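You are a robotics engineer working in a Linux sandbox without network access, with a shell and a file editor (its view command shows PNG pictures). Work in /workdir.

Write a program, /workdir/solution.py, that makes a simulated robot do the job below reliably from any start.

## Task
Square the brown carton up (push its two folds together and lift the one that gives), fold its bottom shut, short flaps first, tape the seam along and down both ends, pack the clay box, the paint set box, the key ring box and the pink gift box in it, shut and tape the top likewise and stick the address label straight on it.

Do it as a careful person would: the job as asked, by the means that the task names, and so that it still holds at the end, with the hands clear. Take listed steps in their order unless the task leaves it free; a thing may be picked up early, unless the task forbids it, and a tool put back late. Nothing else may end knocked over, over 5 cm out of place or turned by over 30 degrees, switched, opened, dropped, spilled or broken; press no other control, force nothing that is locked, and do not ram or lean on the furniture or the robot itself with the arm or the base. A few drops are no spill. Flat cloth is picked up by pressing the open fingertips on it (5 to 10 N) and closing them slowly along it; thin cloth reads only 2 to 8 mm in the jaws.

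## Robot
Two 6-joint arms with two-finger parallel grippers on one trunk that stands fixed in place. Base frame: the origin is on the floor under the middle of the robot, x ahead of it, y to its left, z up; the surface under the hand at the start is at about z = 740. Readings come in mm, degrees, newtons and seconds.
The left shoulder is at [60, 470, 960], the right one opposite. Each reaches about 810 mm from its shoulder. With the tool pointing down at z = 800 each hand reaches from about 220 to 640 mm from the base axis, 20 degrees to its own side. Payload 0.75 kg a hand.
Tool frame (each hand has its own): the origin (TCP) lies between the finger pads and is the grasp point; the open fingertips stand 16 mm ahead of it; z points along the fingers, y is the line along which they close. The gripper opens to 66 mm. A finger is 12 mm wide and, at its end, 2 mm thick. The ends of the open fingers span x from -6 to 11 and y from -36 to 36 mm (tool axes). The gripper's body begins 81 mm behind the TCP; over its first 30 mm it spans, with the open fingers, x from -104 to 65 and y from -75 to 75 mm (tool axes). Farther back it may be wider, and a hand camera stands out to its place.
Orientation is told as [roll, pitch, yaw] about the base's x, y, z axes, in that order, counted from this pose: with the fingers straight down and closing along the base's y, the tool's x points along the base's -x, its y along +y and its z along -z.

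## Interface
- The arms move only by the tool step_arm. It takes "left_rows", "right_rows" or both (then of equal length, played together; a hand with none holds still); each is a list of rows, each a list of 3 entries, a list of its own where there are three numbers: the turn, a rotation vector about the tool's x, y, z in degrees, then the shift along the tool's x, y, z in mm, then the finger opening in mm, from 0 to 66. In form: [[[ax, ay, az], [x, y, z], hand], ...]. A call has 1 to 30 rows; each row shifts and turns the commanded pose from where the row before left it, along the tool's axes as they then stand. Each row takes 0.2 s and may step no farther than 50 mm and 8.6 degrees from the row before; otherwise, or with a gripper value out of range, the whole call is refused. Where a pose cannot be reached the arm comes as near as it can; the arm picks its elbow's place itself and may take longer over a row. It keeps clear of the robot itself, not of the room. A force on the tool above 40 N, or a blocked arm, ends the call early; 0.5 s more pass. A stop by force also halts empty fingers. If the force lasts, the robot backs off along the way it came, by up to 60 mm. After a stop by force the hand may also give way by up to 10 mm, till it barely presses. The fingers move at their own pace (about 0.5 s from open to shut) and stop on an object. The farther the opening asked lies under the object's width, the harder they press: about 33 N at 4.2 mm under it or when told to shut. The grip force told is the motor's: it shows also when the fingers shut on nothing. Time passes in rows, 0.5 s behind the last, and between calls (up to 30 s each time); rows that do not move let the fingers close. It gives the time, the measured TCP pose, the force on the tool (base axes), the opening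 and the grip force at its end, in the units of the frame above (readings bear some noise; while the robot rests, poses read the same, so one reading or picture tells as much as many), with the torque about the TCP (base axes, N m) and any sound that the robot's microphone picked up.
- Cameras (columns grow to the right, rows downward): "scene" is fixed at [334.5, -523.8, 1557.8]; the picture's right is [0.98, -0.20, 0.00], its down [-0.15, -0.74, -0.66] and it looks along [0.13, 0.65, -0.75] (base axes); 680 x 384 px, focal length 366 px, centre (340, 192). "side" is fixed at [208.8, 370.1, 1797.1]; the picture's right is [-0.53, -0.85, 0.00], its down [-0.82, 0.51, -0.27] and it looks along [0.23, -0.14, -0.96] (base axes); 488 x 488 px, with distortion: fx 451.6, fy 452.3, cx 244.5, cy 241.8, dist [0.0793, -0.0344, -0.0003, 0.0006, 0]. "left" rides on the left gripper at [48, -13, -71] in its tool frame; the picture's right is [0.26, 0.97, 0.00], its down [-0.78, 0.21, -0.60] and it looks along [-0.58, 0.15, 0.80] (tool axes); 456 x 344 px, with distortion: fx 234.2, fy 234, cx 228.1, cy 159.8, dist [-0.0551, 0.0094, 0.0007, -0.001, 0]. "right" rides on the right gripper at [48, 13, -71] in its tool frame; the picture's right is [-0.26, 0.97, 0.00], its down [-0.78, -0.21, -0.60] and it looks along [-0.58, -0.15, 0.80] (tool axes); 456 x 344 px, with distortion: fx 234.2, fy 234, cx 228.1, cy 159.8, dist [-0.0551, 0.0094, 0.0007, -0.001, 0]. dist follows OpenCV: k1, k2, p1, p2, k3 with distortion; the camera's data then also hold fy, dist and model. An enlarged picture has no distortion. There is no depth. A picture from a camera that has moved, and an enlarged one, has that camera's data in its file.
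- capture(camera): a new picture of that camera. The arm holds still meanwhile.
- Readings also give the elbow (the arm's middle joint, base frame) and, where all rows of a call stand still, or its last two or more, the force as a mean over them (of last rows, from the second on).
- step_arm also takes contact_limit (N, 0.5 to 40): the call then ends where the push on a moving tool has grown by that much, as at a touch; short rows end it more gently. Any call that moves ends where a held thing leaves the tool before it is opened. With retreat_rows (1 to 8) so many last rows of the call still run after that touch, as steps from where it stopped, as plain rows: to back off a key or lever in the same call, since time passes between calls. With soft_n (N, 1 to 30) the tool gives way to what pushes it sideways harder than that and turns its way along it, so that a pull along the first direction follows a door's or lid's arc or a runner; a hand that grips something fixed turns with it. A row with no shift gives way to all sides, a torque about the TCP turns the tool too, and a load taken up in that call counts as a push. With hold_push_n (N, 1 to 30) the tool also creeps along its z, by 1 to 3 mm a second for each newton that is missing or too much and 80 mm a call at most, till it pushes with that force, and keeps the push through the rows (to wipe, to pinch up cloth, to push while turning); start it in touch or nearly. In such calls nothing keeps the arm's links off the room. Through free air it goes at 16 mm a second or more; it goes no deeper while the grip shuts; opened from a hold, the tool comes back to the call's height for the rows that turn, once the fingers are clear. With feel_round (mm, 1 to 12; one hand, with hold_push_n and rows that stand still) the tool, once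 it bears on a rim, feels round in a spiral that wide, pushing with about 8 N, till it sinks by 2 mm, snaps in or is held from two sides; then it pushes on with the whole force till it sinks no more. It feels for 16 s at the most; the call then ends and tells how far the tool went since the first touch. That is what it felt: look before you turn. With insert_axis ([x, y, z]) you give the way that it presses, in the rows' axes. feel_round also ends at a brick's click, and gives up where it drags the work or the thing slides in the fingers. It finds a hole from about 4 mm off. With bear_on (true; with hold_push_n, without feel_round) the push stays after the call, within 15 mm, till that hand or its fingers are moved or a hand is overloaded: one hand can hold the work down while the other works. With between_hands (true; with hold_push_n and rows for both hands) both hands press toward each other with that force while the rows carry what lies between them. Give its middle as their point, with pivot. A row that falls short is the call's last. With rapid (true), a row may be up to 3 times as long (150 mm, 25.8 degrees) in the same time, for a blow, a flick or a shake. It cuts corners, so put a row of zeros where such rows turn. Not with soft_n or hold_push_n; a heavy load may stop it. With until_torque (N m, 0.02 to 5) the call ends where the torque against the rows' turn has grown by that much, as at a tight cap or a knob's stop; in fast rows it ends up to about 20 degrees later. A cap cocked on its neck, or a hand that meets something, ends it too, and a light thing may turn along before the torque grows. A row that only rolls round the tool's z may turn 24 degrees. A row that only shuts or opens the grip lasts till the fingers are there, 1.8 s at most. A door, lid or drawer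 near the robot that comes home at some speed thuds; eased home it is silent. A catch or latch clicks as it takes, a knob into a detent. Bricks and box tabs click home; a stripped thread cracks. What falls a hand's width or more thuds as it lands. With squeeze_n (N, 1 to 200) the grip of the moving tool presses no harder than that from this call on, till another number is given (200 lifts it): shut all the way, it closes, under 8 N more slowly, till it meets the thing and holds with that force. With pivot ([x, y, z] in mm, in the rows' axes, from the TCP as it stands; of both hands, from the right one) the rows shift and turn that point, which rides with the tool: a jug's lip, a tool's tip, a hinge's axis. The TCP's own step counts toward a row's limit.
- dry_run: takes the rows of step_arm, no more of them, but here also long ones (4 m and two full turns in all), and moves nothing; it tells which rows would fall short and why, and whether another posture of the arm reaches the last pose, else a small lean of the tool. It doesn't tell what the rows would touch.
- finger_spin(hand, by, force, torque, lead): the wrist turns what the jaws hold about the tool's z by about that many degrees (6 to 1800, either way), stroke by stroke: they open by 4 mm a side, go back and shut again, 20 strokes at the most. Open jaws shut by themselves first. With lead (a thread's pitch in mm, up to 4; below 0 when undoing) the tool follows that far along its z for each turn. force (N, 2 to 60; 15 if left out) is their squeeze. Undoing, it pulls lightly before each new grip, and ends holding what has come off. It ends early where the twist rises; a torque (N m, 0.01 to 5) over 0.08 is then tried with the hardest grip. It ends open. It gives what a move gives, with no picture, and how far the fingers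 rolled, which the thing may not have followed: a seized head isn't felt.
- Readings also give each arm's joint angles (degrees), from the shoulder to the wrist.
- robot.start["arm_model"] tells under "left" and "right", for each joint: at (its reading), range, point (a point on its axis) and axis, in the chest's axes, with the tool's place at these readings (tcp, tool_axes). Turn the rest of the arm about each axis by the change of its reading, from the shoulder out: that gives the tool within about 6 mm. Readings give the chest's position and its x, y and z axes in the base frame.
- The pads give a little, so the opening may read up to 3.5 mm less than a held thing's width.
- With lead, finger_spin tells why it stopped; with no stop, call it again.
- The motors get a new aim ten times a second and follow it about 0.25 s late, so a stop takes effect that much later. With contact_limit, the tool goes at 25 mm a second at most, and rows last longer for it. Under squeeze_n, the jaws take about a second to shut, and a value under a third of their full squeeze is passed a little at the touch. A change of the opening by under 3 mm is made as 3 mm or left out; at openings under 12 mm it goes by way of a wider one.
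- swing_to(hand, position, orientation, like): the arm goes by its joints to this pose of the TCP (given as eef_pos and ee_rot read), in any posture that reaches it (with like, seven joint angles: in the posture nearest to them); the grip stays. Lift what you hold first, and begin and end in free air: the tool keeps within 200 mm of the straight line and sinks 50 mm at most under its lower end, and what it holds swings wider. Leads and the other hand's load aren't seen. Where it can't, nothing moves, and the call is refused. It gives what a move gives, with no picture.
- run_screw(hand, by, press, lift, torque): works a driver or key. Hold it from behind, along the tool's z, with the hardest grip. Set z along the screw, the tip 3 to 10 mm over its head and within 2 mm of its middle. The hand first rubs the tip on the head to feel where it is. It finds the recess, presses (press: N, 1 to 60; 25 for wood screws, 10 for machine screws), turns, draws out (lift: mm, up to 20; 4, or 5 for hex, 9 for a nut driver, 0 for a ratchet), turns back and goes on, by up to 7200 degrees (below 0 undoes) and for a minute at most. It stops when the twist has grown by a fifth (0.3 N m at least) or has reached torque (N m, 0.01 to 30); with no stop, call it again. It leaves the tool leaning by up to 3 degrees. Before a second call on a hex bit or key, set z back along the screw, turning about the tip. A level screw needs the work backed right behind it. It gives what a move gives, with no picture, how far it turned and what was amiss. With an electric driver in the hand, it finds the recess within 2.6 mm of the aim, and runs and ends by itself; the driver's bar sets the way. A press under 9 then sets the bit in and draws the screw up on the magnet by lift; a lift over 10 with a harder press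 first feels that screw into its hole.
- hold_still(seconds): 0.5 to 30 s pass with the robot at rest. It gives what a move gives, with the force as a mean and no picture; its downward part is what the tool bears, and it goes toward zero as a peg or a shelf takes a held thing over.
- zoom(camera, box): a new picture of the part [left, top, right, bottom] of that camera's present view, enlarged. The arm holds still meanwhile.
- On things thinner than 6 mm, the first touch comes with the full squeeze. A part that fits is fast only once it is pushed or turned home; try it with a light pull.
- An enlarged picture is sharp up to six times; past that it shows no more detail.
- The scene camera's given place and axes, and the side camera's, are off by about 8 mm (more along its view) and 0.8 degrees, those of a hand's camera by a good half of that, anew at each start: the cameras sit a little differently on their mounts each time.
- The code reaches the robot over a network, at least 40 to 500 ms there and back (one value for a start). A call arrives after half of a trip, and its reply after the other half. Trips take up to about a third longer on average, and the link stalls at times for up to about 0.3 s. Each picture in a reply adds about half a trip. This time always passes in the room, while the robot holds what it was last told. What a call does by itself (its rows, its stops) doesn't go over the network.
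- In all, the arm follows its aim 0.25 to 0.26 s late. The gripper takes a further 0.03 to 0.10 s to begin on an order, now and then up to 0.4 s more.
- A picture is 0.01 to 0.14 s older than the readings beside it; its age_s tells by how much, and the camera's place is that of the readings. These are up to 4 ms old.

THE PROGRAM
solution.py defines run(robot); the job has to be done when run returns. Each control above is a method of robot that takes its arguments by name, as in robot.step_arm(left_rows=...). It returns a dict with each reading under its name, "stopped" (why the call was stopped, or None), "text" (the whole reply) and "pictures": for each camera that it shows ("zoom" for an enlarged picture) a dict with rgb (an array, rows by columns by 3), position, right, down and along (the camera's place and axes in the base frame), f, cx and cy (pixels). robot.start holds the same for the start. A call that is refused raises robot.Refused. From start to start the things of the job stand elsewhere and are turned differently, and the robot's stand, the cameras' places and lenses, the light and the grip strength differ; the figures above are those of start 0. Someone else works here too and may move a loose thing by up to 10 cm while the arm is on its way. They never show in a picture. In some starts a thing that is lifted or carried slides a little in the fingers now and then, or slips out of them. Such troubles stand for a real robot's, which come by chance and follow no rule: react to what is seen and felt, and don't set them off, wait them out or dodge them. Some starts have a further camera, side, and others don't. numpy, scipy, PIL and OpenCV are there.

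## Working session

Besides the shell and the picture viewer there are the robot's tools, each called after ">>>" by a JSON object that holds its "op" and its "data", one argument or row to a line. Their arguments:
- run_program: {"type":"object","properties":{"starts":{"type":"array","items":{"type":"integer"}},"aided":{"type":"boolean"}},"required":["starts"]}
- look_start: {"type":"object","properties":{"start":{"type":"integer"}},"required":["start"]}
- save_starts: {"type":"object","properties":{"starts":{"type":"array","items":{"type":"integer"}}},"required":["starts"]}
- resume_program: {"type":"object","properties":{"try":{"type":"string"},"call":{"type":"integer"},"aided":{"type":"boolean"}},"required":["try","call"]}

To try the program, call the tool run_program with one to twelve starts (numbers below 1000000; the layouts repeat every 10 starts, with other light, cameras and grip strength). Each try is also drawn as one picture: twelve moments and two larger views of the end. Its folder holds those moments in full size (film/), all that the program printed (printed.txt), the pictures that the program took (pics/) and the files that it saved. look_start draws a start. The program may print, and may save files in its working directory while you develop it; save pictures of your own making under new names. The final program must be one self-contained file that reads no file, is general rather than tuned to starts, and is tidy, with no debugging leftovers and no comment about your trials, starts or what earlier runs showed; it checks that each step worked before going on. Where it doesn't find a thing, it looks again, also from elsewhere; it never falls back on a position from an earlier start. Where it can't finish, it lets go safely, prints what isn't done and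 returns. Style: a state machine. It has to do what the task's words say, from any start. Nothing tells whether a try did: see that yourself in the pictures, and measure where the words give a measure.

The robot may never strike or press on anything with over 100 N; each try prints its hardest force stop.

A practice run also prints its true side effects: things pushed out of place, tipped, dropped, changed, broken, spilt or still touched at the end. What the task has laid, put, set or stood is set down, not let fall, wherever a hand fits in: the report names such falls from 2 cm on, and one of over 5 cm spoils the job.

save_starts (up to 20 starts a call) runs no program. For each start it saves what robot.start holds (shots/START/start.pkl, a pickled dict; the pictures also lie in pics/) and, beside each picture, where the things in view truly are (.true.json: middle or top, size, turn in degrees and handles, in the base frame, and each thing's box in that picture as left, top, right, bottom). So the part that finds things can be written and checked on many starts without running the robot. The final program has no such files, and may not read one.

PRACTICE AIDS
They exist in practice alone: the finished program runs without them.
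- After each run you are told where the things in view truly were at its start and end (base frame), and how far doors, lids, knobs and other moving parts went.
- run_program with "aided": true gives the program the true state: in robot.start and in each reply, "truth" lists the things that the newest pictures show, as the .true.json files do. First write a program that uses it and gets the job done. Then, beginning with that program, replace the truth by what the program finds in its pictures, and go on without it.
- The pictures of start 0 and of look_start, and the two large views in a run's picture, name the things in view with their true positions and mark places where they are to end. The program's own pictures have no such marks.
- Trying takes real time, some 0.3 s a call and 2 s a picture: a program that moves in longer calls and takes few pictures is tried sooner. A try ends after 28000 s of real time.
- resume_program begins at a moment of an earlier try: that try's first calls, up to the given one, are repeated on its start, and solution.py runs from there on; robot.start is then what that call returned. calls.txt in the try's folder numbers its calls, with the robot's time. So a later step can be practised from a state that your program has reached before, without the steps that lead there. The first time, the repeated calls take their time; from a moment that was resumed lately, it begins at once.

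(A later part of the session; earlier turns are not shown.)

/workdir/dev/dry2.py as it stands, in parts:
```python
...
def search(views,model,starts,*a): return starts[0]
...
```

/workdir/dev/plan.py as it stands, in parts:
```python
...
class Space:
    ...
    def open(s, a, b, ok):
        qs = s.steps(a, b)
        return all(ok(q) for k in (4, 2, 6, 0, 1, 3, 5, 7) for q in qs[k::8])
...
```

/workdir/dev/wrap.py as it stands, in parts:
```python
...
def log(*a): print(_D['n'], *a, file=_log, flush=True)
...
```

>>> {"op": "run_program", "data": {
  "starts": [36,37,40,42,44,45,47,53],
  "aided": true
}}

```text
start 36: the program ran to its end; ended at 574 s after 283 calls; force stops 0; side effects: none; picture: runs/107_start36/film.png
truly, at the start (base frame, mm): brown carton middle [430.0, 100.0, 742.0], turned -90.0 degrees; clay box middle [433.0, 285.0, 765.0], turned 179.0 degrees; brown carton inside top [385.0, 100.0, 818.0], turned -90.0 degrees; paint set box middle [439.0, 364.0, 763.0], turned 172.0 degrees; key ring box middle [445.0, 444.0, 761.0], turned -178.0 degrees; pink gift box middle [451.0, 524.0, 767.0], turned 169.0 degrees; address label middle [469.0, -250.0, 815.0], turned -90.0 degrees; order ware board middle [447.0, 404.0, 744.0], turned 176.0 degrees; brown carton back bottom flap middle [341.0, -50.0, 751.0], turned to 0.0 degrees (shut 90.0, open 0.0); brown carton back wall middle [430.0, -50.0, 751.0], turned to 178.0 degrees (shut 90.0, open 0.0); brown carton front bottom flap middle [341.0, 100.0, 742.0], turned to 0.0 degrees (shut 90.0, open 0.0); brown carton left bottom flap middle [345.0, 135.0, 748.0], turned to 0.0 degrees (shut 90.0, open 0.0); door lever middle [89.0, 671.0, 1021.0], turned to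 -0.0 degrees (shut 0.0, open 40.0); brown carton left wall middle [430.0, 135.0, 748.0], turned to 2.0 degrees (shut 90.0, open 0.0); brown carton back top flap middle [519.0, -50.0, 751.0], turned to 0.0 degrees (shut 90.0, open 0.0); brown carton front top flap middle [519.0, 100.0, 742.0], turned to 0.0 degrees (shut 90.0, open 0.0)
truly, at the end (base frame, mm): brown carton middle [363.0, -94.0, 866.0], turned -39.0 degrees; clay box middle [433.0, 285.0, 765.0], turned 179.0 degrees; brown carton inside top [411.0, -35.0, 911.0], turned -39.0 degrees; paint set box middle [439.0, 364.0, 763.0], turned 172.0 degrees; key ring box middle [445.0, 444.0, 761.0], turned -178.0 degrees; pink gift box middle [451.0, 524.0, 767.0], turned 169.0 degrees; address label middle [469.0, -250.0, 815.0], turned -90.0 degrees; red tape gun middle [450.0, -408.0, 769.0], turned 0.0 degrees; order ware board middle [447.0, 404.0, 744.0], turned 176.0 degrees; door lever middle [89.0, 671.0, 1021.0], turned to -0.0 degrees (shut 0.0, open 40.0); label feeder middle [495.0, -250.0, 777.0], turned -90.0 degrees; brown carton front bottom flap middle [387.0, -65.0, 917.0], turned to 90.7 degrees (shut 90.0, open 0.0); brown carton right bottom flap middle [474.0, -84.0, 901.0], turned to 108.8 degrees (shut 90.0, open 0.0); brown carton right wall middle [501.0, -108.0, 866.0], turned to 87.3 degrees (shut 90.0, open 0.0); brown carton left wall middle [327.0, 34.0, 866.0], turned to 87.3 degrees (shut 90.0, open 0.0); brown carton front top flap middle [363.0, -94.0, 778.0], turned to 1.5 degrees (shut 90.0, open 0.0)
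truly, parts that move: brown carton back bottom flap turns from 90 (shut) to 0 (open) degrees: 0 at the start, -3 to 90.9 on the way, 90.8 at the end; brown carton back wall turns from 90 (shut) to 0 (open) degrees: 178 at the start, 72 to 178 on the way, 92.7 at the end; brown carton front bottom flap turns from 90 (shut) to 0 (open) degrees: 0 at the start, 0 to 90.9 on the way, 90.7 at the end; brown carton left bottom flap turns from 90 (shut) to 0 (open) degrees: 0 at the start, 0 to 172 on the way, 108.1 at the end; door lever turns from 0 (shut) to 40 (open) degrees: -0 at the start, -0 to -0 on the way, -0 at the end; brown carton left wall turns from 90 (shut) to 0 (open) degrees: 2 at the start, 2 to 108 on the way, 87.3 at the end; brown carton back top flap turns from 90 (shut) to 0 (open) degrees: 0 at the start, -5.2 to 1.8 on the way, -0.4 at the end; brown carton front top flap turns from 90 (shut) to 0 (open) degrees: 0 at the start, -0.6 to 2.9 on the way, 1.5 at the end
inspect_tape: the tape has gaps
ended in recover

start 37: the program ran to its end; ended at 617 s after 296 calls; force stops 0; side effects: none; picture: runs/107_start37/film.png
truly, at the start (base frame, mm): brown carton middle [449.0, 87.0, 742.0], turned -80.0 degrees; clay box middle [425.0, 521.0, 765.0], turned 31.0 degrees; brown carton inside top [405.0, 80.0, 818.0], turned -80.0 degrees; paint set box middle [463.0, 450.0, 763.0], turned 24.0 degrees; key ring box middle [502.0, 380.0, 761.0], turned 34.0 degrees; pink gift box middle [540.0, 310.0, 767.0], turned 21.0 degrees; address label middle [440.0, -253.0, 815.0], turned -91.0 degrees; brown carton back bottom flap middle [388.0, -76.0, 751.0], turned to 0.0 degrees (shut 90.0, open 0.0); brown carton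 front bottom flap middle [362.0, 72.0, 742.0], turned to 0.0 degrees (shut 90.0, open 0.0); order ware board middle [478.0, 413.0, 744.0], turned 28.0 degrees; brown carton left bottom flap middle [359.0, 107.0, 748.0], turned to 0.0 degrees (shut 90.0, open 0.0); brown carton back wall middle [475.0, -60.0, 751.0], turned to 178.0 degrees (shut 90.0, open 0.0); brown carton left wall middle [443.0, 122.0, 748.0], turned to 2.0 degrees (shut 90.0, open 0.0); brown carton left top flap middle [527.0, 137.0, 748.0], turned to 0.0 degrees (shut 90.0, open 0.0); label feeder middle [466.0, -253.0, 777.0], turned -91.0 degrees; brown carton back top flap middle [563.0, -45.0, 751.0], turned to 0.0 degrees (shut 90.0, open 0.0)
truly, at the end (base frame, mm): brown carton middle [360.0, -99.0, 866.0], turned -39.0 degrees; clay box middle [425.0, 521.0, 765.0], turned 31.0 degrees; brown carton inside top [408.0, -39.0, 911.0], turned -39.0 degrees; paint set box middle [463.0, 450.0, 763.0], turned 24.0 degrees; key ring box middle [502.0, 380.0, 761.0], turned 34.0 degrees; pink gift box middle [540.0, 310.0, 767.0], turned 21.0 degrees; address label middle [440.0, -253.0, 815.0], turned -91.0 degrees; brown carton left bottom flap middle [352.0, 5.0, 905.0], turned to 102.1 degrees (shut 90.0, open 0.0); brown carton right bottom flap middle [469.0, -88.0, 903.0], turned to 105.0 degrees (shut 90.0, open 0.0); brown carton right wall middle [497.0, -112.0, 866.0], turned to 87.9 degrees (shut 90.0, open 0.0); brown carton left wall middle [324.0, 30.0, 866.0], turned to 87.9 degrees (shut 90.0, open 0.0); brown carton front bottom flap middle [384.0, -69.0, 917.0], turned to 90.6 degrees (shut 90.0, open 0.0); brown carton back bottom flap middle [437.0, -13.0, 917.0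], turned to 90.8 degrees (shut 90.0, open 0.0); label feeder middle [466.0, -253.0, 777.0], turned -91.0 degrees; brown carton right top flap middle [497.0, -112.0, 782.0], turned to -0.0 degrees (shut 90.0, open 0.0); brown carton left top flap middle [324.0, 30.0, 782.0], turned to 0.0 degrees (shut 90.0, open 0.0)
truly, parts that move: brown carton back bottom flap turns from 90 (shut) to 0 (open) degrees: 0 at the start, -1.5 to 90.8 on the way, 90.8 at the end; brown carton front bottom flap turns from 90 (shut) to 0 (open) degrees: 0 at the start, -1.5 to 90.8 on the way, 90.6 at the end; brown carton left bottom flap turns from 90 (shut) to 0 (open) degrees: 0 at the start, -1.2 to 172 on the way, 102.1 at the end; brown carton back wall turns from 90 (shut) to 0 (open) degrees: 178 at the start, 72.5 to 178 on the way, 92.1 at the end; brown carton left wall turns from 90 (shut) to 0 (open) degrees: 2 at the start, 2 to 107.5 on the way, 87.9 at the end; brown carton left top flap turns from 90 (shut) to 0 (open) degrees: 0 at the start, 0 to 0 on the way, 0 at the end; brown carton back top flap turns from 90 (shut) to 0 (open) degrees: 0 at the start, -3.4 to 1.1 on the way, -0.7 at the end; brown carton front top flap turns from 90 (shut) to 0 (open) degrees: 0 at the start, -0.1 to 2.4 on the way, 0.9 at the end
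ended in flip

start 40: the program ran to its end; ended at 533 s after 240 calls; force stops 1, the hardest at 44 N; side effects: carton back bottom is still touched; carton front bottom is still touched; picture: runs/107_start40/film.png
truly, at the start (base frame, mm): brown carton middle [430.0, 100.0, 742.0], turned -90.0 degrees; clay box middle [523.0, 544.0, 765.0], turned 8.0 degrees; brown carton inside top [385.0, 100.0, 818.0], turned -90.0 degrees; paint set box middle [530.0, 464.0, 763.0], turned 1.0 degrees; key ring box middle [538.0, 384.0, 761.0], turned 11.0 degrees; pink gift box middle [546.0, 305.0, 767.0], turned -2.0 degrees; address label middle [469.0, -250.0, 815.0], turned -90.0 degrees; brown carton back bottom flap middle [341.0, -50.0, 751.0], turned to 0.0 degrees (shut 90.0, open 0.0); brown carton back wall middle [430.0, -50.0, 751.0], turned to 178.0 degrees (shut 90.0, open 0.0); brown carton front bottom flap middle [341.0, 100.0, 742.0], turned to 0.0 degrees (shut 90.0, open 0.0); brown carton back top flap middle [519.0, -50.0, 751.0], turned to 0.0 degrees (shut 90.0, open 0.0); brown carton left bottom flap middle [345.0, 135.0, 748.0], turned to 0.0 degrees (shut 90.0, open 0.0); brown carton left wall middle [430.0, 135.0, 748.0], turned to 2.0 degrees (shut 90.0, open 0.0); order ware board middle [529.0, 424.0, 744.0], turned 5.0 degrees; brown carton front top flap middle [519.0, 100.0, 742.0], turned to 0.0 degrees (shut 90.0, open 0.0); label feeder middle [495.0, -250.0, 777.0], turned -90.0 degrees
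truly, at the end (base frame, mm): brown carton middle [337.0, -103.0, 866.0], turned -45.0 degrees; clay box middle [523.0, 544.0, 765.0], turned 8.0 degrees; brown carton inside top [392.0, -48.0, 911.0], turned -45.0 degrees; paint set box middle [530.0, 464.0, 763.0], turned 1.0 degrees; key ring box middle [538.0, 384.0, 761.0], turned 11.0 degrees; pink gift box middle [546.0, 305.0, 767.0], turned -2.0 degrees; address label middle [469.0, -250.0, 815.0], turned -90.0 degrees; brown carton left bottom flap middle [340.0, 1.0, 905.0], turned to 101.9 degrees (shut 90.0, open 0.0); red tape gun middle [484.0, -373.0, 769.0], turned -46.0 degrees; brown carton back bottom flap middle [424.0, -26.0, 920.0], turned to 86.1 degrees (shut 90.0, open 0.0); brown carton front bottom flap middle [364.0, -76.0, 918.0], turned to 88.2 degrees (shut 90.0, open 0.0); brown carton left wall middle [315.0, 29.0, 866.0], turned to 87.4 degrees (shut 90.0, open 0.0); brown carton back wall middle [451.0, 1.0, 866.0], turned to 92.6 degrees (shut 90.0, open 0.0); label feeder middle [495.0, -250.0, 777.0], turned -90.0 degrees; brown carton right bottom flap middle [448.0, -103.0, 905.0], turned to 101.7 degrees (shut 90.0, open 0.0); brown carton left top flap middle [315.0, 29.0, 781.0], turned to 0.0 degrees (shut 90.0, open 0.0)
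truly, parts that move: brown carton back bottom flap turns from 90 (shut) to 0 (open) degrees: 0 at the start, -2.6 to 91 on the way, 86.1 at the end; brown carton back wall turns from 90 (shut) to 0 (open) degrees: 178 at the start, 72 to 178 on the way, 92.6 at the end; brown carton front bottom flap turns from 90 (shut) to 0 (open) degrees: 0 at the start, -3.6 to 91 on the way, 88.2 at the end; brown carton back top flap turns from 90 (shut) to 0 (open) degrees: 0 at the start, -5.2 to 1.4 on the way, -4.7 at the end; brown carton left bottom flap turns from 90 (shut) to 0 (open) degrees: 0 at the start, -2.5 to 172 on the way, 101.9 at the end; brown carton left wall turns from 90 (shut) to 0 (open) degrees: 2 at the start, 2 to 108 on the way, 87.4 at the end; brown carton front top flap turns from 90 (shut) to 0 (open) degrees: 0 at the start, -0.2 to 7.3 on the way, 6.4 at the end; brown carton left top flap turns from 90 (shut) to 0 (open) degrees: 0 at the start, 0 to 0 on the way, 0 at the end
fetch_gun: stopped in row 30 (right hand): the held thing left the tool; the commanded pose is now the measured one
fetch_gun: stopped in row 1 (right hand): the force on the tool passed its limit at 44 N (the readings are from after the stop); the commanded pose is now the measured one
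ended in recover

start 42: the program ran to its end; ended at 224 s after 118 calls; force stops 0; side effects: none; picture: runs/107_start42/film.png
truly, at the start (base frame, mm): brown carton middle [448.0, 87.0, 742.0], turned -97.0 degrees; clay box middle [449.0, 291.0, 765.0], turned 175.0 degrees; brown carton inside top [404.0, 92.0, 818.0], turned -97.0 degrees; paint set box middle [460.0, 370.0, 763.0], turned 168.0 degrees; key ring box middle [471.0, 449.0, 761.0], turned 178.0 degrees; pink gift box middle [482.0, 529.0, 767.0], turned 165.0 degrees; address label middle [481.0, -255.0, 815.0], turned -96.0 degrees; brown carton back bottom flap middle [342.0, -51.0, 751.0], turned to 0.0 degrees (shut 90.0, open 0.0); brown carton back wall middle [430.0, -62.0, 751.0], turned to 178.0 degrees (shut 90.0, open 0.0); brown carton front bottom flap middle [360.0, 98.0, 742.0], turned to 0.0 degrees (shut 90.0, open 0.0); brown carton left bottom flap middle [368.0, 132.0, 748.0], turned to 0.0 degrees (shut 90.0, open 0.0); brown carton back top flap middle [518.0, -73.0, 751.0], turned to 0.0 degrees (shut 90.0, open 0.0); brown carton left wall middle [452.0, 122.0, 748.0], turned to 2.0 degrees (shut 90.0, open 0.0); brown carton front top flap middle [536.0, 76.0, 742.0], turned to 0.0 degrees (shut 90.0, open 0.0); brown carton left top flap middle [537.0, 111.0, 748.0], turned to 0.0 degrees (shut 90.0, open 0.0); order ware board middle [470.0, 409.0, 744.0], turned 172.0 degrees
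truly, at the end (base frame, mm): brown carton middle [382.0, 90.0, 742.0], turned -89.0 degrees; clay box middle [449.0, 291.0, 765.0], turned 175.0 degrees; brown carton inside top [337.0, 90.0, 818.0], turned -89.0 degrees; paint set box middle [460.0, 370.0, 763.0], turned 168.0 degrees; key ring box middle [471.0, 449.0, 761.0], turned 178.0 degrees; pink gift box middle [482.0, 529.0, 767.0], turned 165.0 degrees; address label middle [481.0, -255.0, 815.0], turned -96.0 degrees; brown carton left wall middle [382.0, 126.0, 748.0], turned to 2.0 degrees (shut 90.0, open 0.0); brown carton back wall middle [384.0, -59.0, 751.0], turned to 178.0 degrees (shut 90.0, open 0.0); brown carton left bottom flap middle [297.0, 124.0, 748.0], turned to 0.0 degrees (shut 90.0, open 0.0); brown carton back bottom flap middle [295.0, -61.0, 751.0], turned to 0.0 degrees (shut 90.0, open 0.0); brown carton front bottom flap middle [293.0, 89.0, 742.0], turned to 0.1 degrees (shut 90.0, open 0.0); brown carton left top flap middle [466.0, 127.0, 748.0], turned to 0.0 degrees (shut 90.0, open 0.0); brown carton back top flap middle [473.0, -58.0, 751.0], turned to 0.0 degrees (shut 90.0, open 0.0); brown carton front top flap middle [471.0, 92.0, 742.0], turned to 0.1 degrees (shut 90.0, open 0.0); label feeder middle [507.0, -258.0, 777.0], turned -96.0 degrees
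truly, parts that move: brown carton back bottom flap turns from 90 (shut) to 0 (open) degrees: 0 at the start, 0 to 0 on the way, 0 at the end; brown carton back wall turns from 90 (shut) to 0 (open) degrees: 178 at the start, 178 to 178 on the way, 178 at the end; brown carton front bottom flap turns from 90 (shut) to 0 (open) degrees: 0 at the start, 0 to 0.1 on the way, 0.1 at the end; brown carton left bottom flap turns from 90 (shut) to 0 (open) degrees: 0 at the start, 0 to 0 on the way, 0 at the end; brown carton back top flap turns from 90 (shut) to 0 (open) degrees: 0 at the start, 0 to 0 on the way, 0 at the end; brown carton left wall turns from 90 (shut) to 0 (open) degrees: 2 at the start, 2 to 2 on the way, 2 at the end; brown carton front top flap turns from 90 (shut) to 0 (open) degrees: 0 at the start, 0 to 0.1 on the way, 0.1 at the end; brown carton left top flap turns from 90 (shut) to 0 (open) degrees: 0 at the start, 0 to 0 on the way, 0 at the end
square: the walls did not part
square: the walls did not part
ended in recover

start 44: the program ran to its end; ended at 495 s after 271 calls; force stops 0; side effects: none; picture: runs/107_start44/film.png
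truly, at the start (base frame, mm): brown carton middle [430.0, 100.0, 742.0], turned -90.0 degrees; clay box middle [341.0, 411.0, 765.0], turned 111.0 degrees; brown carton inside top [385.0, 100.0, 818.0], turned -90.0 degrees; paint set box middle [417.0, 436.0, 763.0], turned 104.0 degrees; key ring box middle [493.0, 461.0, 761.0], turned 114.0 degrees; pink gift box middle [568.0, 487.0, 767.0], turned 101.0 degrees; address label middle [469.0, -250.0, 815.0], turned -90.0 degrees; brown carton back bottom flap middle [341.0, -50.0, 751.0], turned to 0.0 degrees (shut 90.0, open 0.0); brown carton front bottom flap middle [341.0, 100.0, 742.0], turned to 0.0 degrees (shut 90.0, open 0.0); brown carton left bottom flap middle [345.0, 135.0, 748.0], turned to 0.0 degrees (shut 90.0, open 0.0); brown carton back wall middle [430.0, -50.0, 751.0], turned to 178.0 degrees (shut 90.0, open 0.0); brown carton left wall middle [430.0, 135.0, 748.0], turned to 2.0 degrees (shut 90.0, open 0.0); brown carton back top flap middle [519.0, -50.0, 751.0], turned to 0.0 degrees (shut 90.0, open 0.0); brown carton front top flap middle [519.0, 100.0, 742.0], turned to 0.0 degrees (shut 90.0, open 0.0); brown carton left top flap middle [515.0, 135.0, 748.0], turned to 0.0 degrees (shut 90.0, open 0.0); order ware board middle [456.0, 444.0, 744.0], turned 108.0 degrees
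truly, at the end (base frame, mm): brown carton middle [364.0, -96.0, 866.0], turned -39.0 degrees; clay box middle [341.0, 411.0, 765.0], turned 111.0 degrees; brown carton inside top [413.0, -37.0, 911.0], turned -39.0 degrees; paint set box middle [417.0, 436.0, 763.0], turned 104.0 degrees; key ring box middle [493.0, 461.0, 761.0], turned 114.0 degrees; pink gift box middle [568.0, 487.0, 767.0], turned 101.0 degrees; address label middle [469.0, -250.0, 815.0], turned -90.0 degrees; brown carton left bottom flap middle [357.0, 7.0, 905.0], turned to 102.2 degrees (shut 90.0, open 0.0); brown carton right bottom flap middle [474.0, -85.0, 905.0], turned to 101.8 degrees (shut 90.0, open 0.0); brown carton right wall middle [502.0, -110.0, 866.0], turned to 87.4 degrees (shut 90.0, open 0.0); brown carton left wall middle [329.0, 32.0, 866.0], turned to 87.4 degrees (shut 90.0, open 0.0); brown carton front bottom flap middle [389.0, -67.0, 917.0], turned to 90.5 degrees (shut 90.0, open 0.0); label feeder middle [495.0, -250.0, 777.0], turned -90.0 degrees; brown carton back bottom flap middle [443.0, -11.0, 917.0], turned to 90.6 degrees (shut 90.0, open 0.0); brown carton right top flap middle [502.0, -110.0, 782.0], turned to -0.0 degrees (shut 90.0, open 0.0); brown carton left top flap middle [329.0, 32.0, 782.0], turned to 0.0 degrees (shut 90.0, open 0.0)
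truly, parts that move: brown carton back bottom flap turns from 90 (shut) to 0 (open) degrees: 0 at the start, -3.4 to 90.7 on the way, 90.6 at the end; brown carton front bottom flap turns from 90 (shut) to 0 (open) degrees: 0 at the start, -4.1 to 90.7 on the way, 90.5 at the end; brown carton left bottom flap turns from 90 (shut) to 0 (open) degrees: 0 at the start, -0.2 to 172 on the way, 102.2 at the end; brown carton back wall turns from 90 (shut) to 0 (open) degrees: 178 at the start, 71.5 to 178 on the way, 92.6 at the end; brown carton left wall turns from 90 (shut) to 0 (open) degrees: 2 at the start, 2 to 108.5 on the way, 87.4 at the end; brown carton back top flap turns from 90 (shut) to 0 (open) degrees: 0 at the start, -3 to 0.2 on the way, -0.8 at the end; brown carton front top flap turns from 90 (shut) to 0 (open) degrees: 0 at the start, 0 to 1.7 on the way, 1.6 at the end; brown carton left top flap turns from 90 (shut) to 0 (open) degrees: 0 at the start, 0 to 0 on the way, 0 at the end
ended in flip

start 45: the program ran to its end; ended at 531 s after 288 calls; force stops 0; side effects: none; picture: runs/107_start45/film.png
truly, at the start (base frame, mm): brown carton middle [480.0, 100.0, 742.0], turned -90.0 degrees; clay box middle [461.0, 574.0, 765.0], turned 0.0 degrees; brown carton inside top [435.0, 100.0, 818.0], turned -90.0 degrees; paint set box middle [458.0, 494.0, 763.0], turned -7.0 degrees; key ring box middle [454.0, 414.0, 761.0], turned 3.0 degrees; pink gift box middle [451.0, 334.0, 767.0], turned -10.0 degrees; address label middle [519.0, -250.0, 815.0], turned -90.0 degrees; order ware board middle [451.0, 454.0, 744.0], turned -3.0 degrees; brown carton back bottom flap middle [391.0, -50.0, 751.0], turned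 to 0.0 degrees (shut 90.0, open 0.0); brown carton front bottom flap middle [391.0, 100.0, 742.0], turned to 0.0 degrees (shut 90.0, open 0.0); brown carton left bottom flap middle [395.0, 135.0, 748.0], turned to 0.0 degrees (shut 90.0, open 0.0); brown carton back wall middle [480.0, -50.0, 751.0], turned to 178.0 degrees (shut 90.0, open 0.0); brown carton left wall middle [480.0, 135.0, 748.0], turned to 2.0 degrees (shut 90.0, open 0.0); brown carton left top flap middle [565.0, 135.0, 748.0], turned to 0.0 degrees (shut 90.0, open 0.0); brown carton back top flap middle [569.0, -50.0, 751.0], turned to 0.0 degrees (shut 90.0, open 0.0); door lever middle [139.0, 671.0, 1021.0], turned to -0.0 degrees (shut 0.0, open 40.0)
truly, at the end (base frame, mm): brown carton middle [373.0, -101.0, 866.0], turned -37.0 degrees; clay box middle [461.0, 574.0, 765.0], turned 0.0 degrees; brown carton inside top [419.0, -40.0, 911.0], turned -37.0 degrees; paint set box middle [458.0, 494.0, 763.0], turned -7.0 degrees; key ring box middle [454.0, 414.0, 761.0], turned 3.0 degrees; pink gift box middle [451.0, 334.0, 767.0], turned -10.0 degrees; address label middle [519.0, -250.0, 815.0], turned -90.0 degrees; brown carton left bottom flap middle [361.0, 3.0, 901.0], turned to 108.0 degrees (shut 90.0, open 0.0); brown carton right bottom flap middle [483.0, -86.0, 901.0], turned to 108.6 degrees (shut 90.0, open 0.0); brown carton right wall middle [511.0, -109.0, 866.0], turned to 87.3 degrees (shut 90.0, open 0.0); brown carton left wall middle [333.0, 26.0, 866.0], turned to 87.3 degrees (shut 90.0, open 0.0); brown carton front bottom flap middle [396.0, -70.0, 917.0], turned to 90.7 degrees (shut 90.0, open 0.0); brown carton back bottom flap middle [448.0, -13.0,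 917.0], turned to 90.8 degrees (shut 90.0, open 0.0); label feeder middle [545.0, -250.0, 777.0], turned -90.0 degrees; brown carton right top flap middle [511.0, -109.0, 782.0], turned to -0.0 degrees (shut 90.0, open 0.0); brown carton left top flap middle [333.0, 26.0, 782.0], turned to 0.0 degrees (shut 90.0, open 0.0)
truly, parts that move: brown carton back bottom flap turns from 90 (shut) to 0 (open) degrees: 0 at the start, -2.4 to 90.8 on the way, 90.8 at the end; brown carton front bottom flap turns from 90 (shut) to 0 (open) degrees: 0 at the start, 0 to 90.8 on the way, 90.7 at the end; brown carton left bottom flap turns from 90 (shut) to 0 (open) degrees: 0 at the start, -0.5 to 172 on the way, 108 at the end; brown carton back wall turns from 90 (shut) to 0 (open) degrees: 178 at the start, 70.2 to 178 on the way, 92.7 at the end; brown carton left wall turns from 90 (shut) to 0 (open) degrees: 2 at the start, 2 to 109.8 on the way, 87.3 at the end; brown carton left top flap turns from 90 (shut) to 0 (open) degrees: 0 at the start, 0 to 0 on the way, 0 at the end; brown carton back top flap turns from 90 (shut) to 0 (open) degrees: 0 at the start, -3.5 to 0.9 on the way, -0.4 at the end; door lever turns from 0 (shut) to 40 (open) degrees: -0 at the start, -0 to -0 on the way, -0 at the end
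ended in flip

start 47: the program ran to its end; ended at 558 s after 277 calls; force stops 0; side effects: none; picture: runs/107_start47/film.png
truly, at the start (base frame, mm): brown carton middle [449.0, 88.0, 742.0], turned -80.0 degrees; clay box middle [425.0, 521.0, 765.0], turned 32.0 degrees; brown carton inside top [405.0, 80.0, 818.0], turned -80.0 degrees; paint set box middle [463.0, 451.0, 763.0], turned 25.0 degrees; key ring box middle [501.0, 380.0, 761.0], turned 35.0 degrees; pink gift box middle [540.0, 310.0, 767.0], turned 22.0 degrees; address label middle [440.0, -252.0, 815.0], turned -91.0 degrees; order ware board middle [478.0, 413.0, 744.0], turned 29.0 degrees; brown carton back bottom flap middle [388.0, -75.0, 751.0], turned to 0.0 degrees (shut 90.0, open 0.0); brown carton front bottom flap middle [362.0, 72.0, 742.0], turned to 0.0 degrees (shut 90.0, open 0.0); brown carton left bottom flap middle [359.0, 107.0, 748.0], turned to 0.0 degrees (shut 90.0, open 0.0); brown carton back wall middle [475.0, -60.0, 751.0], turned to 178.0 degrees (shut 90.0, open 0.0); brown carton left wall middle [443.0, 122.0, 748.0], turned to 2.0 degrees (shut 90.0, open 0.0); brown carton left top flap middle [527.0, 137.0, 748.0], turned to 0.0 degrees (shut 90.0, open 0.0); label feeder middle [466.0, -253.0, 777.0], turned -91.0 degrees; brown carton front top flap middle [537.0, 103.0, 742.0], turned to 0.0 degrees (shut 90.0, open 0.0)
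truly, at the end (base frame, mm): brown carton middle [369.0, -104.0, 866.0], turned -38.0 degrees; clay box middle [425.0, 521.0, 765.0], turned 32.0 degrees; brown carton inside top [417.0, -43.0, 911.0], turned -38.0 degrees; paint set box middle [463.0, 451.0, 763.0], turned 25.0 degrees; key ring box middle [501.0, 380.0, 761.0], turned 35.0 degrees; pink gift box middle [540.0, 310.0, 767.0], turned 22.0 degrees; address label middle [440.0, -252.0, 815.0], turned -91.0 degrees; brown carton left bottom flap middle [360.0, -1.0, 905.0], turned to 102.4 degrees (shut 90.0, open 0.0); brown carton right bottom flap middle [479.0, -90.0, 905.0], turned to 102.1 degrees (shut 90.0, open 0.0); brown carton right wall middle [507.0, -114.0, 866.0], turned to 87.4 degrees (shut 90.0, open 0.0); brown carton left wall middle [331.0, 24.0, 866.0], turned to 87.4 degrees (shut 90.0, open 0.0); brown carton front bottom flap middle [393.0, -74.0, 917.0], turned to 90.5 degrees (shut 90.0, open 0.0); brown carton back bottom flap middle [446.0, -17.0, 917.0], turned to 90.7 degrees (shut 90.0, open 0.0); label feeder middle [466.0, -253.0, 777.0], turned -91.0 degrees; brown carton right top flap middle [507.0, -114.0, 782.0], turned to -0.0 degrees (shut 90.0, open 0.0); brown carton left top flap middle [331.0, 24.0, 782.0], turned to 0.0 degrees (shut 90.0, open 0.0)
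truly, parts that move: brown carton back bottom flap turns from 90 (shut) to 0 (open) degrees: 0 at the start, -4.3 to 90.7 on the way, 90.7 at the end; brown carton front bottom flap turns from 90 (shut) to 0 (open) degrees: 0 at the start, -3.6 to 90.7 on the way, 90.5 at the end; brown carton left bottom flap turns from 90 (shut) to 0 (open) degrees: 0 at the start, -0.4 to 172 on the way, 102.4 at the end; brown carton back wall turns from 90 (shut) to 0 (open) degrees: 178 at the start, 70.4 to 178 on the way, 92.6 at the end; brown carton left wall turns from 90 (shut) to 0 (open) degrees: 2 at the start, 2 to 109.6 on the way, 87.4 at the end; brown carton left top flap turns from 90 (shut) to 0 (open) degrees: 0 at the start, 0 to 0 on the way, 0 at the end; brown carton front top flap turns from 90 (shut) to 0 (open) degrees: 0 at the start, 0 to 2.1 on the way, 1.9 at the end; door lever turns from 0 (shut) to 40 (open) degrees: -0 at the start, -0 to -0 on the way, -0 at the end
ended in flip

start 53: the program ran to its end; ended at 515 s after 291 calls; force stops 0; side effects: none; picture: runs/107_start53/film.png
truly, at the start (base frame, mm): clay box middle [466.0, 301.0, 765.0], turned -167.0 degrees; brown carton inside top [417.0, 118.0, 818.0], turned -106.0 degrees; paint set box middle [453.0, 380.0, 763.0], turned -174.0 degrees; key ring box middle [439.0, 458.0, 761.0], turned -164.0 degrees; pink gift box middle [425.0, 537.0, 767.0], turned -177.0 degrees; address label middle [423.0, -260.0, 815.0], turned -94.0 degrees; red tape gun middle [457.0, -412.0, 769.0], turned -2.0 degrees; orange t-shirt middle [694.0, -658.0, 772.0], its own corners (two of the hem, then the upper outer ends) [[690.0, -579.0, 741.0], [698.0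, -651.0, 741.0], [596.0, -707.0, 741.0], [771.0, -603.0, 741.0]], the middle of its top edge [672.0, -742.0, 745.0], 21% lying open; brown carton left bottom flap middle [387.0, 162.0, 748.0], turned to 0.0 degrees (shut 90.0, open 0.0); order ware board middle [450.0, 420.0, 744.0], turned -170.0 degrees; label feeder middle [449.0, -262.0, 777.0], turned -94.0 degrees; brown carton front bottom flap middle [374.0, 129.0, 742.0], turned to 0.0 degrees (shut 90.0, open 0.0); brown carton left wall middle [469.0, 139.0, 748.0], turned to 2.0 degrees (shut 90.0, open 0.0); brown carton left top flap middle [551.0, 117.0, 748.0], turned to 0.0 degrees (shut 90.0, open 0.0); brown carton front top flap middle [545.0, 82.0, 742.0], turned to 0.0 degrees (shut 90.0, open 0.0); door lever middle [89.0, 671.0, 1021.0], turned to -0.0 degrees (shut 0.0, open 40.0)
truly, at the end (base frame, mm): brown carton middle [368.0, -104.0, 866.0], turned -39.0 degrees; clay box middle [467.0, 302.0, 765.0], turned -167.0 degrees; brown carton inside top [416.0, -45.0, 911.0], turned -39.0 degrees; paint set box middle [453.0, 380.0, 763.0], turned -174.0 degrees; key ring box middle [439.0, 459.0, 761.0], turned -164.0 degrees; pink gift box middle [425.0, 538.0, 767.0], turned -177.0 degrees; address label middle [423.0, -260.0, 815.0], turned -94.0 degrees; brown carton left bottom flap middle [360.0, -1.0, 906.0], turned to 101.6 degrees (shut 90.0, open 0.0); brown carton right bottom flap middle [477.0, -92.0, 905.0], turned to 101.7 degrees (shut 90.0, open 0.0); brown carton right wall middle [506.0, -117.0, 866.0], turned to 87.4 degrees (shut 90.0, open 0.0); brown carton left wall middle [332.0, 24.0, 866.0], turned to 87.4 degrees (shut 90.0, open 0.0); brown carton front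 bottom flap middle [392.0, -75.0, 917.0], turned to 90.5 degrees (shut 90.0, open 0.0); brown carton back bottom flap middle [445.0, -19.0, 917.0], turned to 90.6 degrees (shut 90.0, open 0.0); label feeder middle [449.0, -262.0, 777.0], turned -94.0 degrees; brown carton right top flap middle [505.0, -117.0, 782.0], turned to 0.0 degrees (shut 90.0, open 0.0); brown carton left top flap middle [332.0, 24.0, 782.0], turned to 0.0 degrees (shut 90.0, open 0.0)
truly, parts that move: brown carton left bottom flap turns from 90 (shut) to 0 (open) degrees: 0 at the start, -0.4 to 172 on the way, 101.6 at the end; brown carton front bottom flap turns from 90 (shut) to 0 (open) degrees: 0 at the start, 0 to 90.6 on the way, 90.5 at the end; brown carton left wall turns from 90 (shut) to 0 (open) degrees: 2 at the start, 2 to 106.9 on the way, 87.4 at the end; brown carton left top flap turns from 90 (shut) to 0 (open) degrees: 0 at the start, 0 to 0 on the way, 0 at the end; brown carton front top flap turns from 90 (shut) to 0 (open) degrees: 0 at the start, -0.3 to 2.8 on the way, 1.9 at the end; door lever turns from 0 (shut) to 40 (open) degrees: -0 at the start, -0 to -0 on the way, -0 at the end; brown carton back bottom flap turns from 90 (shut) to 0 (open) degrees: 0 at the start, -3.5 to 90.7 on the way, 90.6 at the end; brown carton back wall turns from 90 (shut) to 0 (open) degrees: 178 at the start, 73.1 to 178 on the way, 92.6 at the end
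ended in flip
```

```bash
cd /workdir/runs; cat > /workdir/dev/roller.py <<'E'
import sys,re
for d in sys.argv[1:]:
    print('==',d); out={}; st=None
    for ln in open(d+'/log.txt'):
        m=re.search(r'STATE (\w+)',ln)
        if m:
            st=m.group(1)
            if st.startswith('tape_'): print('\n ',st[5:],end=': ')
        if 'grasp [' in ln: print('{'+re.sub(r'\s+',' ',ln.split('grasp')[1]).strip()+'}',end=' ')
        m=re.search(r'TRUE s (\S+) w (\S+) z (\S+) sl (\S+) give (\S+).*seam (\S+) ds (\S+)(.*)',ln)
        if m:
            F=re.search(r'F (\S+)',ln).group(1); w0=re.search(r'roller s \S+ w (\S+)',ln).group(1)
            print('(%s|%s/%s|%s%s sl%s F%s%s)'%(m[1],m[2],w0,m[3],' sm'+m[6] if st=='tape_seam' else '',m[4][:2],F,'*' if 'RIP' in ln else ''),end=' ')
        elif 'RIP' in ln: print('*',end=' ')
        if 'gaps' in ln: print('\n ',ln.strip())
E
python /workdir/dev/roller.py 107_start{36,37,44,45,47,53}
```

```text
== 107_start36

  first_end: {[ 81.5 -11.8 -7.4 0. ] true [ 81.1 -7.1 -12.7 -0.4 1.6] o 21.7 grip 32.9} (-126|4/5|-46 sl80 F5.4*) (-125|-7/-5|-38 sl80 F5.6*) (-126|5/5|-28 sl80 F5.1) (-126|5/5|-31 sl80 F5.3) (-125|-6/-5|-30 sl80 F5.4) (-125|-6/-6|-31 sl80 F5.5) * (-126|6/4|-18 sl80 F5.6) (-126|-5/-4|-17 sl80 F5.4) (-112|-0/1|37 sl80 F0.3) 
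  seam: {[ 82.2 -11.8 -7.4 0. ] true [ 80.8 -6.2 -13.4 1.1 0.8] o 21.7 grip 32.9} (-101|1/-1|11 sm-3,-2 sl80 F0.2*) (-23|-0/1|11 sm-3,-2 sl81 F1.5*) (101|-9/3|11 sm3,5 sl82 F1.5*) (103|-13/-0|12 sm3,5 sl82 F0.1) 
  last_end: (125|-6/4|-13 sl82 F4.9) (125|-6/5|-13 sl82 F5.1*) (125|-8/5|-13 sl83 F5.2) (126|-17/-4|-24 sl83 F5.3) (125|-9/3|-28 sl83 F5.5*) (126|-18/-5|-38 sl83 F5.4) (126|-19/-5|-38 sl83 F5.1) (126|-8/3|-38 sl83 F5.7) (126|-18/-6|-49 sl83 F5.9) 
  275    gaps 1

  275 FAILED inspect_tape Trouble('the tape has gaps')
== 107_start37

  first_end: {[80.8 -4.4 -9.4 0. ] true [ 79.9 -1.7 -16.4 0.1 4.3] o 21.8 grip 21.5} (-126|8/5|-47 sl79 F5.7*) (-125|-3/-6|-43 sl78 F6.0) (-126|-3/-6|-45 sl78 F5.5) (-126|-1/-5|-45 sl78 F5.1) (-125|6/3|-22 sl79 F6.5*) (-126|6/2|-27 sl79 F6.4) (-126|4/3|-29 sl79 F6.2) (-125|-0/-4|-26 sl78 F5.7) * (-125|7/3|-19 sl78 F6.0) (-125|-0/-3|-13 sl79 F5.3) (-106|1/1|34 sl79 F0.4) 
  seam: {[81.1 -4.4 -9.4 0. ] true [ 79.6 -3.2 -16.7 0.6 5. ] o 21.8 grip 20.9} (-97|1/1|11 sm-5,-4 sl80 F0.6*) (-20|0/0|11 sm-5,-5 sl80 F1.6*) (97|-9/-1|11 sm-0,0 sl81 F0.9*) (101|-8/-0|12 sm-0,0 sl81 F0.9) 
  last_end: (126|-3/6|-40 sl82 F2.4) (126|-4/3|-37 sl81 F3.4*) (125|-9/6|-30 sl83 F4.5) * (126|-19/-4|-17 sl84 F7.7) (125|-17/-4|-19 sl83 F7.1) (125|-18/-4|-21 sl83 F6.8*) (125|-10/5|-29 sl83 F6.3) (125|-16/-3|-39 sl83 F5.8*) (126|-10/4|-45 sl83 F5.9*) (126|-17/-3|-50 sl83 F5.7) 
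  292    gaps 0
== 107_start44

  first_end: {[ 83.4 -8. -14.3 0. ] true [ 84. -2.9 -13.2 0.5 3.7] o 21.7 grip 32.5} (-126|3/4|-45 sl84 F5.4*) (-126|-4/-4|-37 sl84 F5.5*) (-127|7/4|-27 sl83 F5.3) (-126|-5/-4|-26 sl84 F5.5) (-126|4/4|-12 sl84 F5.6*) (-126|-3/-5|-13 sl83 F5.5) (-110|1/2|37 sl84 F0.2) 
  seam: {[ 83.7 -8. -14.3 0. ] true [ 84.3 -2.8 -13.4 0.8 1.8] o 21.7 grip 33.0} (-100|1/-1|11 sm-2,-3 sl83 F0.3*) (-24|2/0|10 sm-2,-3 sl83 F1.0*) (107|-5/0|11 sm5,4 sl84 F0.9*) (107|-7/-1|12 sm5,4 sl84 F0.4) 
  last_end: (125|-1/4|-10 sl84 F4.6*) (126|-0/5|-11 sl84 F4.9) (126|-1/4|-12 sl84 F5.1) (127|-11/-4|-22 sl85 F5.2*) (127|-2/4|-28 sl85 F5.2) (127|-9/-5|-35 sl85 F5.5) (125|0/3|-39 sl84 F5.3*) (124|-8/-4|-47 sl84 F5.4) 
  267    gaps 0
== 107_start45

  first_end: {[ 83.5 -5.8 -10.7 0. ] true [83.7 -2.5 -9.5 0.1 5. ] o 21.8 grip 33.0} (-126|3/4|-45 sl84 F5.6*) (-126|-5/-4|-39 sl84 F5.6*) (-126|4/4|-29 sl84 F5.7) (-126|-5/-5|-29 sl84 F5.7) (-125|5/4|-16 sl83 F5.6*) (-125|-3/-4|-12 sl83 F5.5) (-106|0/1|38 sl84 F0.2) 
  seam: {[ 83.4 -5.8 -10.7 0. ] true [ 84. -1.4 -10.9 0.4 4.3] o 21.8 grip 32.8} (-97|-1/-0|11 sm-0,-2 sl83 F0.0*) (-22|-1/-1|11 sm-0,-2 sl83 F1.2*) (97|-6/0|11 sm5,3 sl84 F0.0*) (103|-9/-1|12 sm6,3 sl84 F0.1*) 
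  last_end: (126|-1/4|-14 sl83 F4.4) (127|-3/4|-15 sl84 F4.8*) (127|-3/4|-15 sl84 F5.0) (126|-11/-4|-23 sl84 F5.2*) (126|-4/4|-30 sl84 F5.3) (126|-12/-5|-39 sl84 F5.3) (125|-2/4|-43 sl84 F5.2*) (126|-12/-5|-51 sl84 F5.6) 
  284    gaps 0
== 107_start47

  first_end: {[ 82.1 -4. -12.9 0. ] true [ 82.5 -0.5 -12.9 -0.2 4.9] o 21.8 grip 27.5} (-125|4/2|-46 sl82 F5.9*) (-125|-2/-4|-38 sl81 F5.4*) (-126|8/5|-29 sl81 F5.2) (-125|-3/-4|-29 sl82 F5.5) (-126|5/4|-19 sl82 F5.6*) (-126|-1/-4|-15 sl82 F5.5) (-112|3/1|36 sl81 F0.2) 
  seam: {[ 81.1 -4. -12.9 0. ] true [ 81.5 0.1 -13.4 0.6 3.6] o 21.8 grip 27.8} (-102|-3/0|11 sm-1,-2 sl82 F0.4*) (-24|-3/1|12 sm-1,-2 sl82 F0.9*) (99|-8/-1|12 sm6,4 sl82 F0.9*) (101|-8/-0|12 sm7,5 sl82 F0.2) 
  last_end: (125|-1/4|-14 sl81 F5.4*) * (127|-8/-3|-25 sl82 F5.0) (125|-6/-3|-22 sl81 F5.2) (125|2/5|-27 sl81 F5.0) (125|3/4|-31 sl80 F5.2) (125|-8/-5|-40 sl81 F5.4*) (126|-8/-5|-40 sl81 F5.2) (126|-8/-5|-40 sl81 F4.8) (126|1/3|-39 sl81 F6.2*) (126|-9/-5|-48 sl81 F6.2) 
  273    gaps 0
== 107_start53

  first_end: {[ 82. -5.2 -10.6 0. ] true [ 80.7 1.7 -12.6 0.2 -1.8] o 21.8 grip 21.9} * (-125|5/4|-46 sl81 F5.4) (-125|-2/-4|-42 sl80 F5.2) * (-126|6/4|-32 sl80 F5.4) (-126|-2/-5|-30 sl80 F5.5) (-126|6/4|-19 sl80 F5.4*) (-125|-2/-4|-18 sl80 F5.6) (-111|2/-1|38 sl80 F0.1) 
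  seam: {[ 82. -5.2 -10.6 0. ] true [ 80.6 -1.1 -12.3 0.7 -2.2] o 21.8 grip 21.5} (-98|2/1|11 sm1,1 sl80 F0.2*) (-21|-3/-1|11 sm1,1 sl81 F1.3*) (97|-11/1|12 sm7,8 sl82 F1.0*) (102|-13/-1|12 sm7,8 sl82 F0.0) 
  last_end: (126|-5/6|-14 sl82 F4.3) (126|-3/6|-15 sl82 F4.7) (127|-4/6|-16 sl82 F5.0*) (125|-12/-2|-31 sl82 F4.2) (126|-13/-2|-32 sl82 F3.8) (126|-13/-3|-29 sl82 F4.1*) (125|-7/5|-18 sl82 F6.6*) (125|-7/5|-23 sl82 F6.2*) (125|-7/4|-28 sl82 F6.0) (127|-18/-4|-40 sl83 F5.7) (126|-19/-4|-38 sl83 F5.4) (127|-11/4|-41 sl84 F6.0*) (126|-16/-4|-49 sl83 F6.0) 
  287    gaps 0
```

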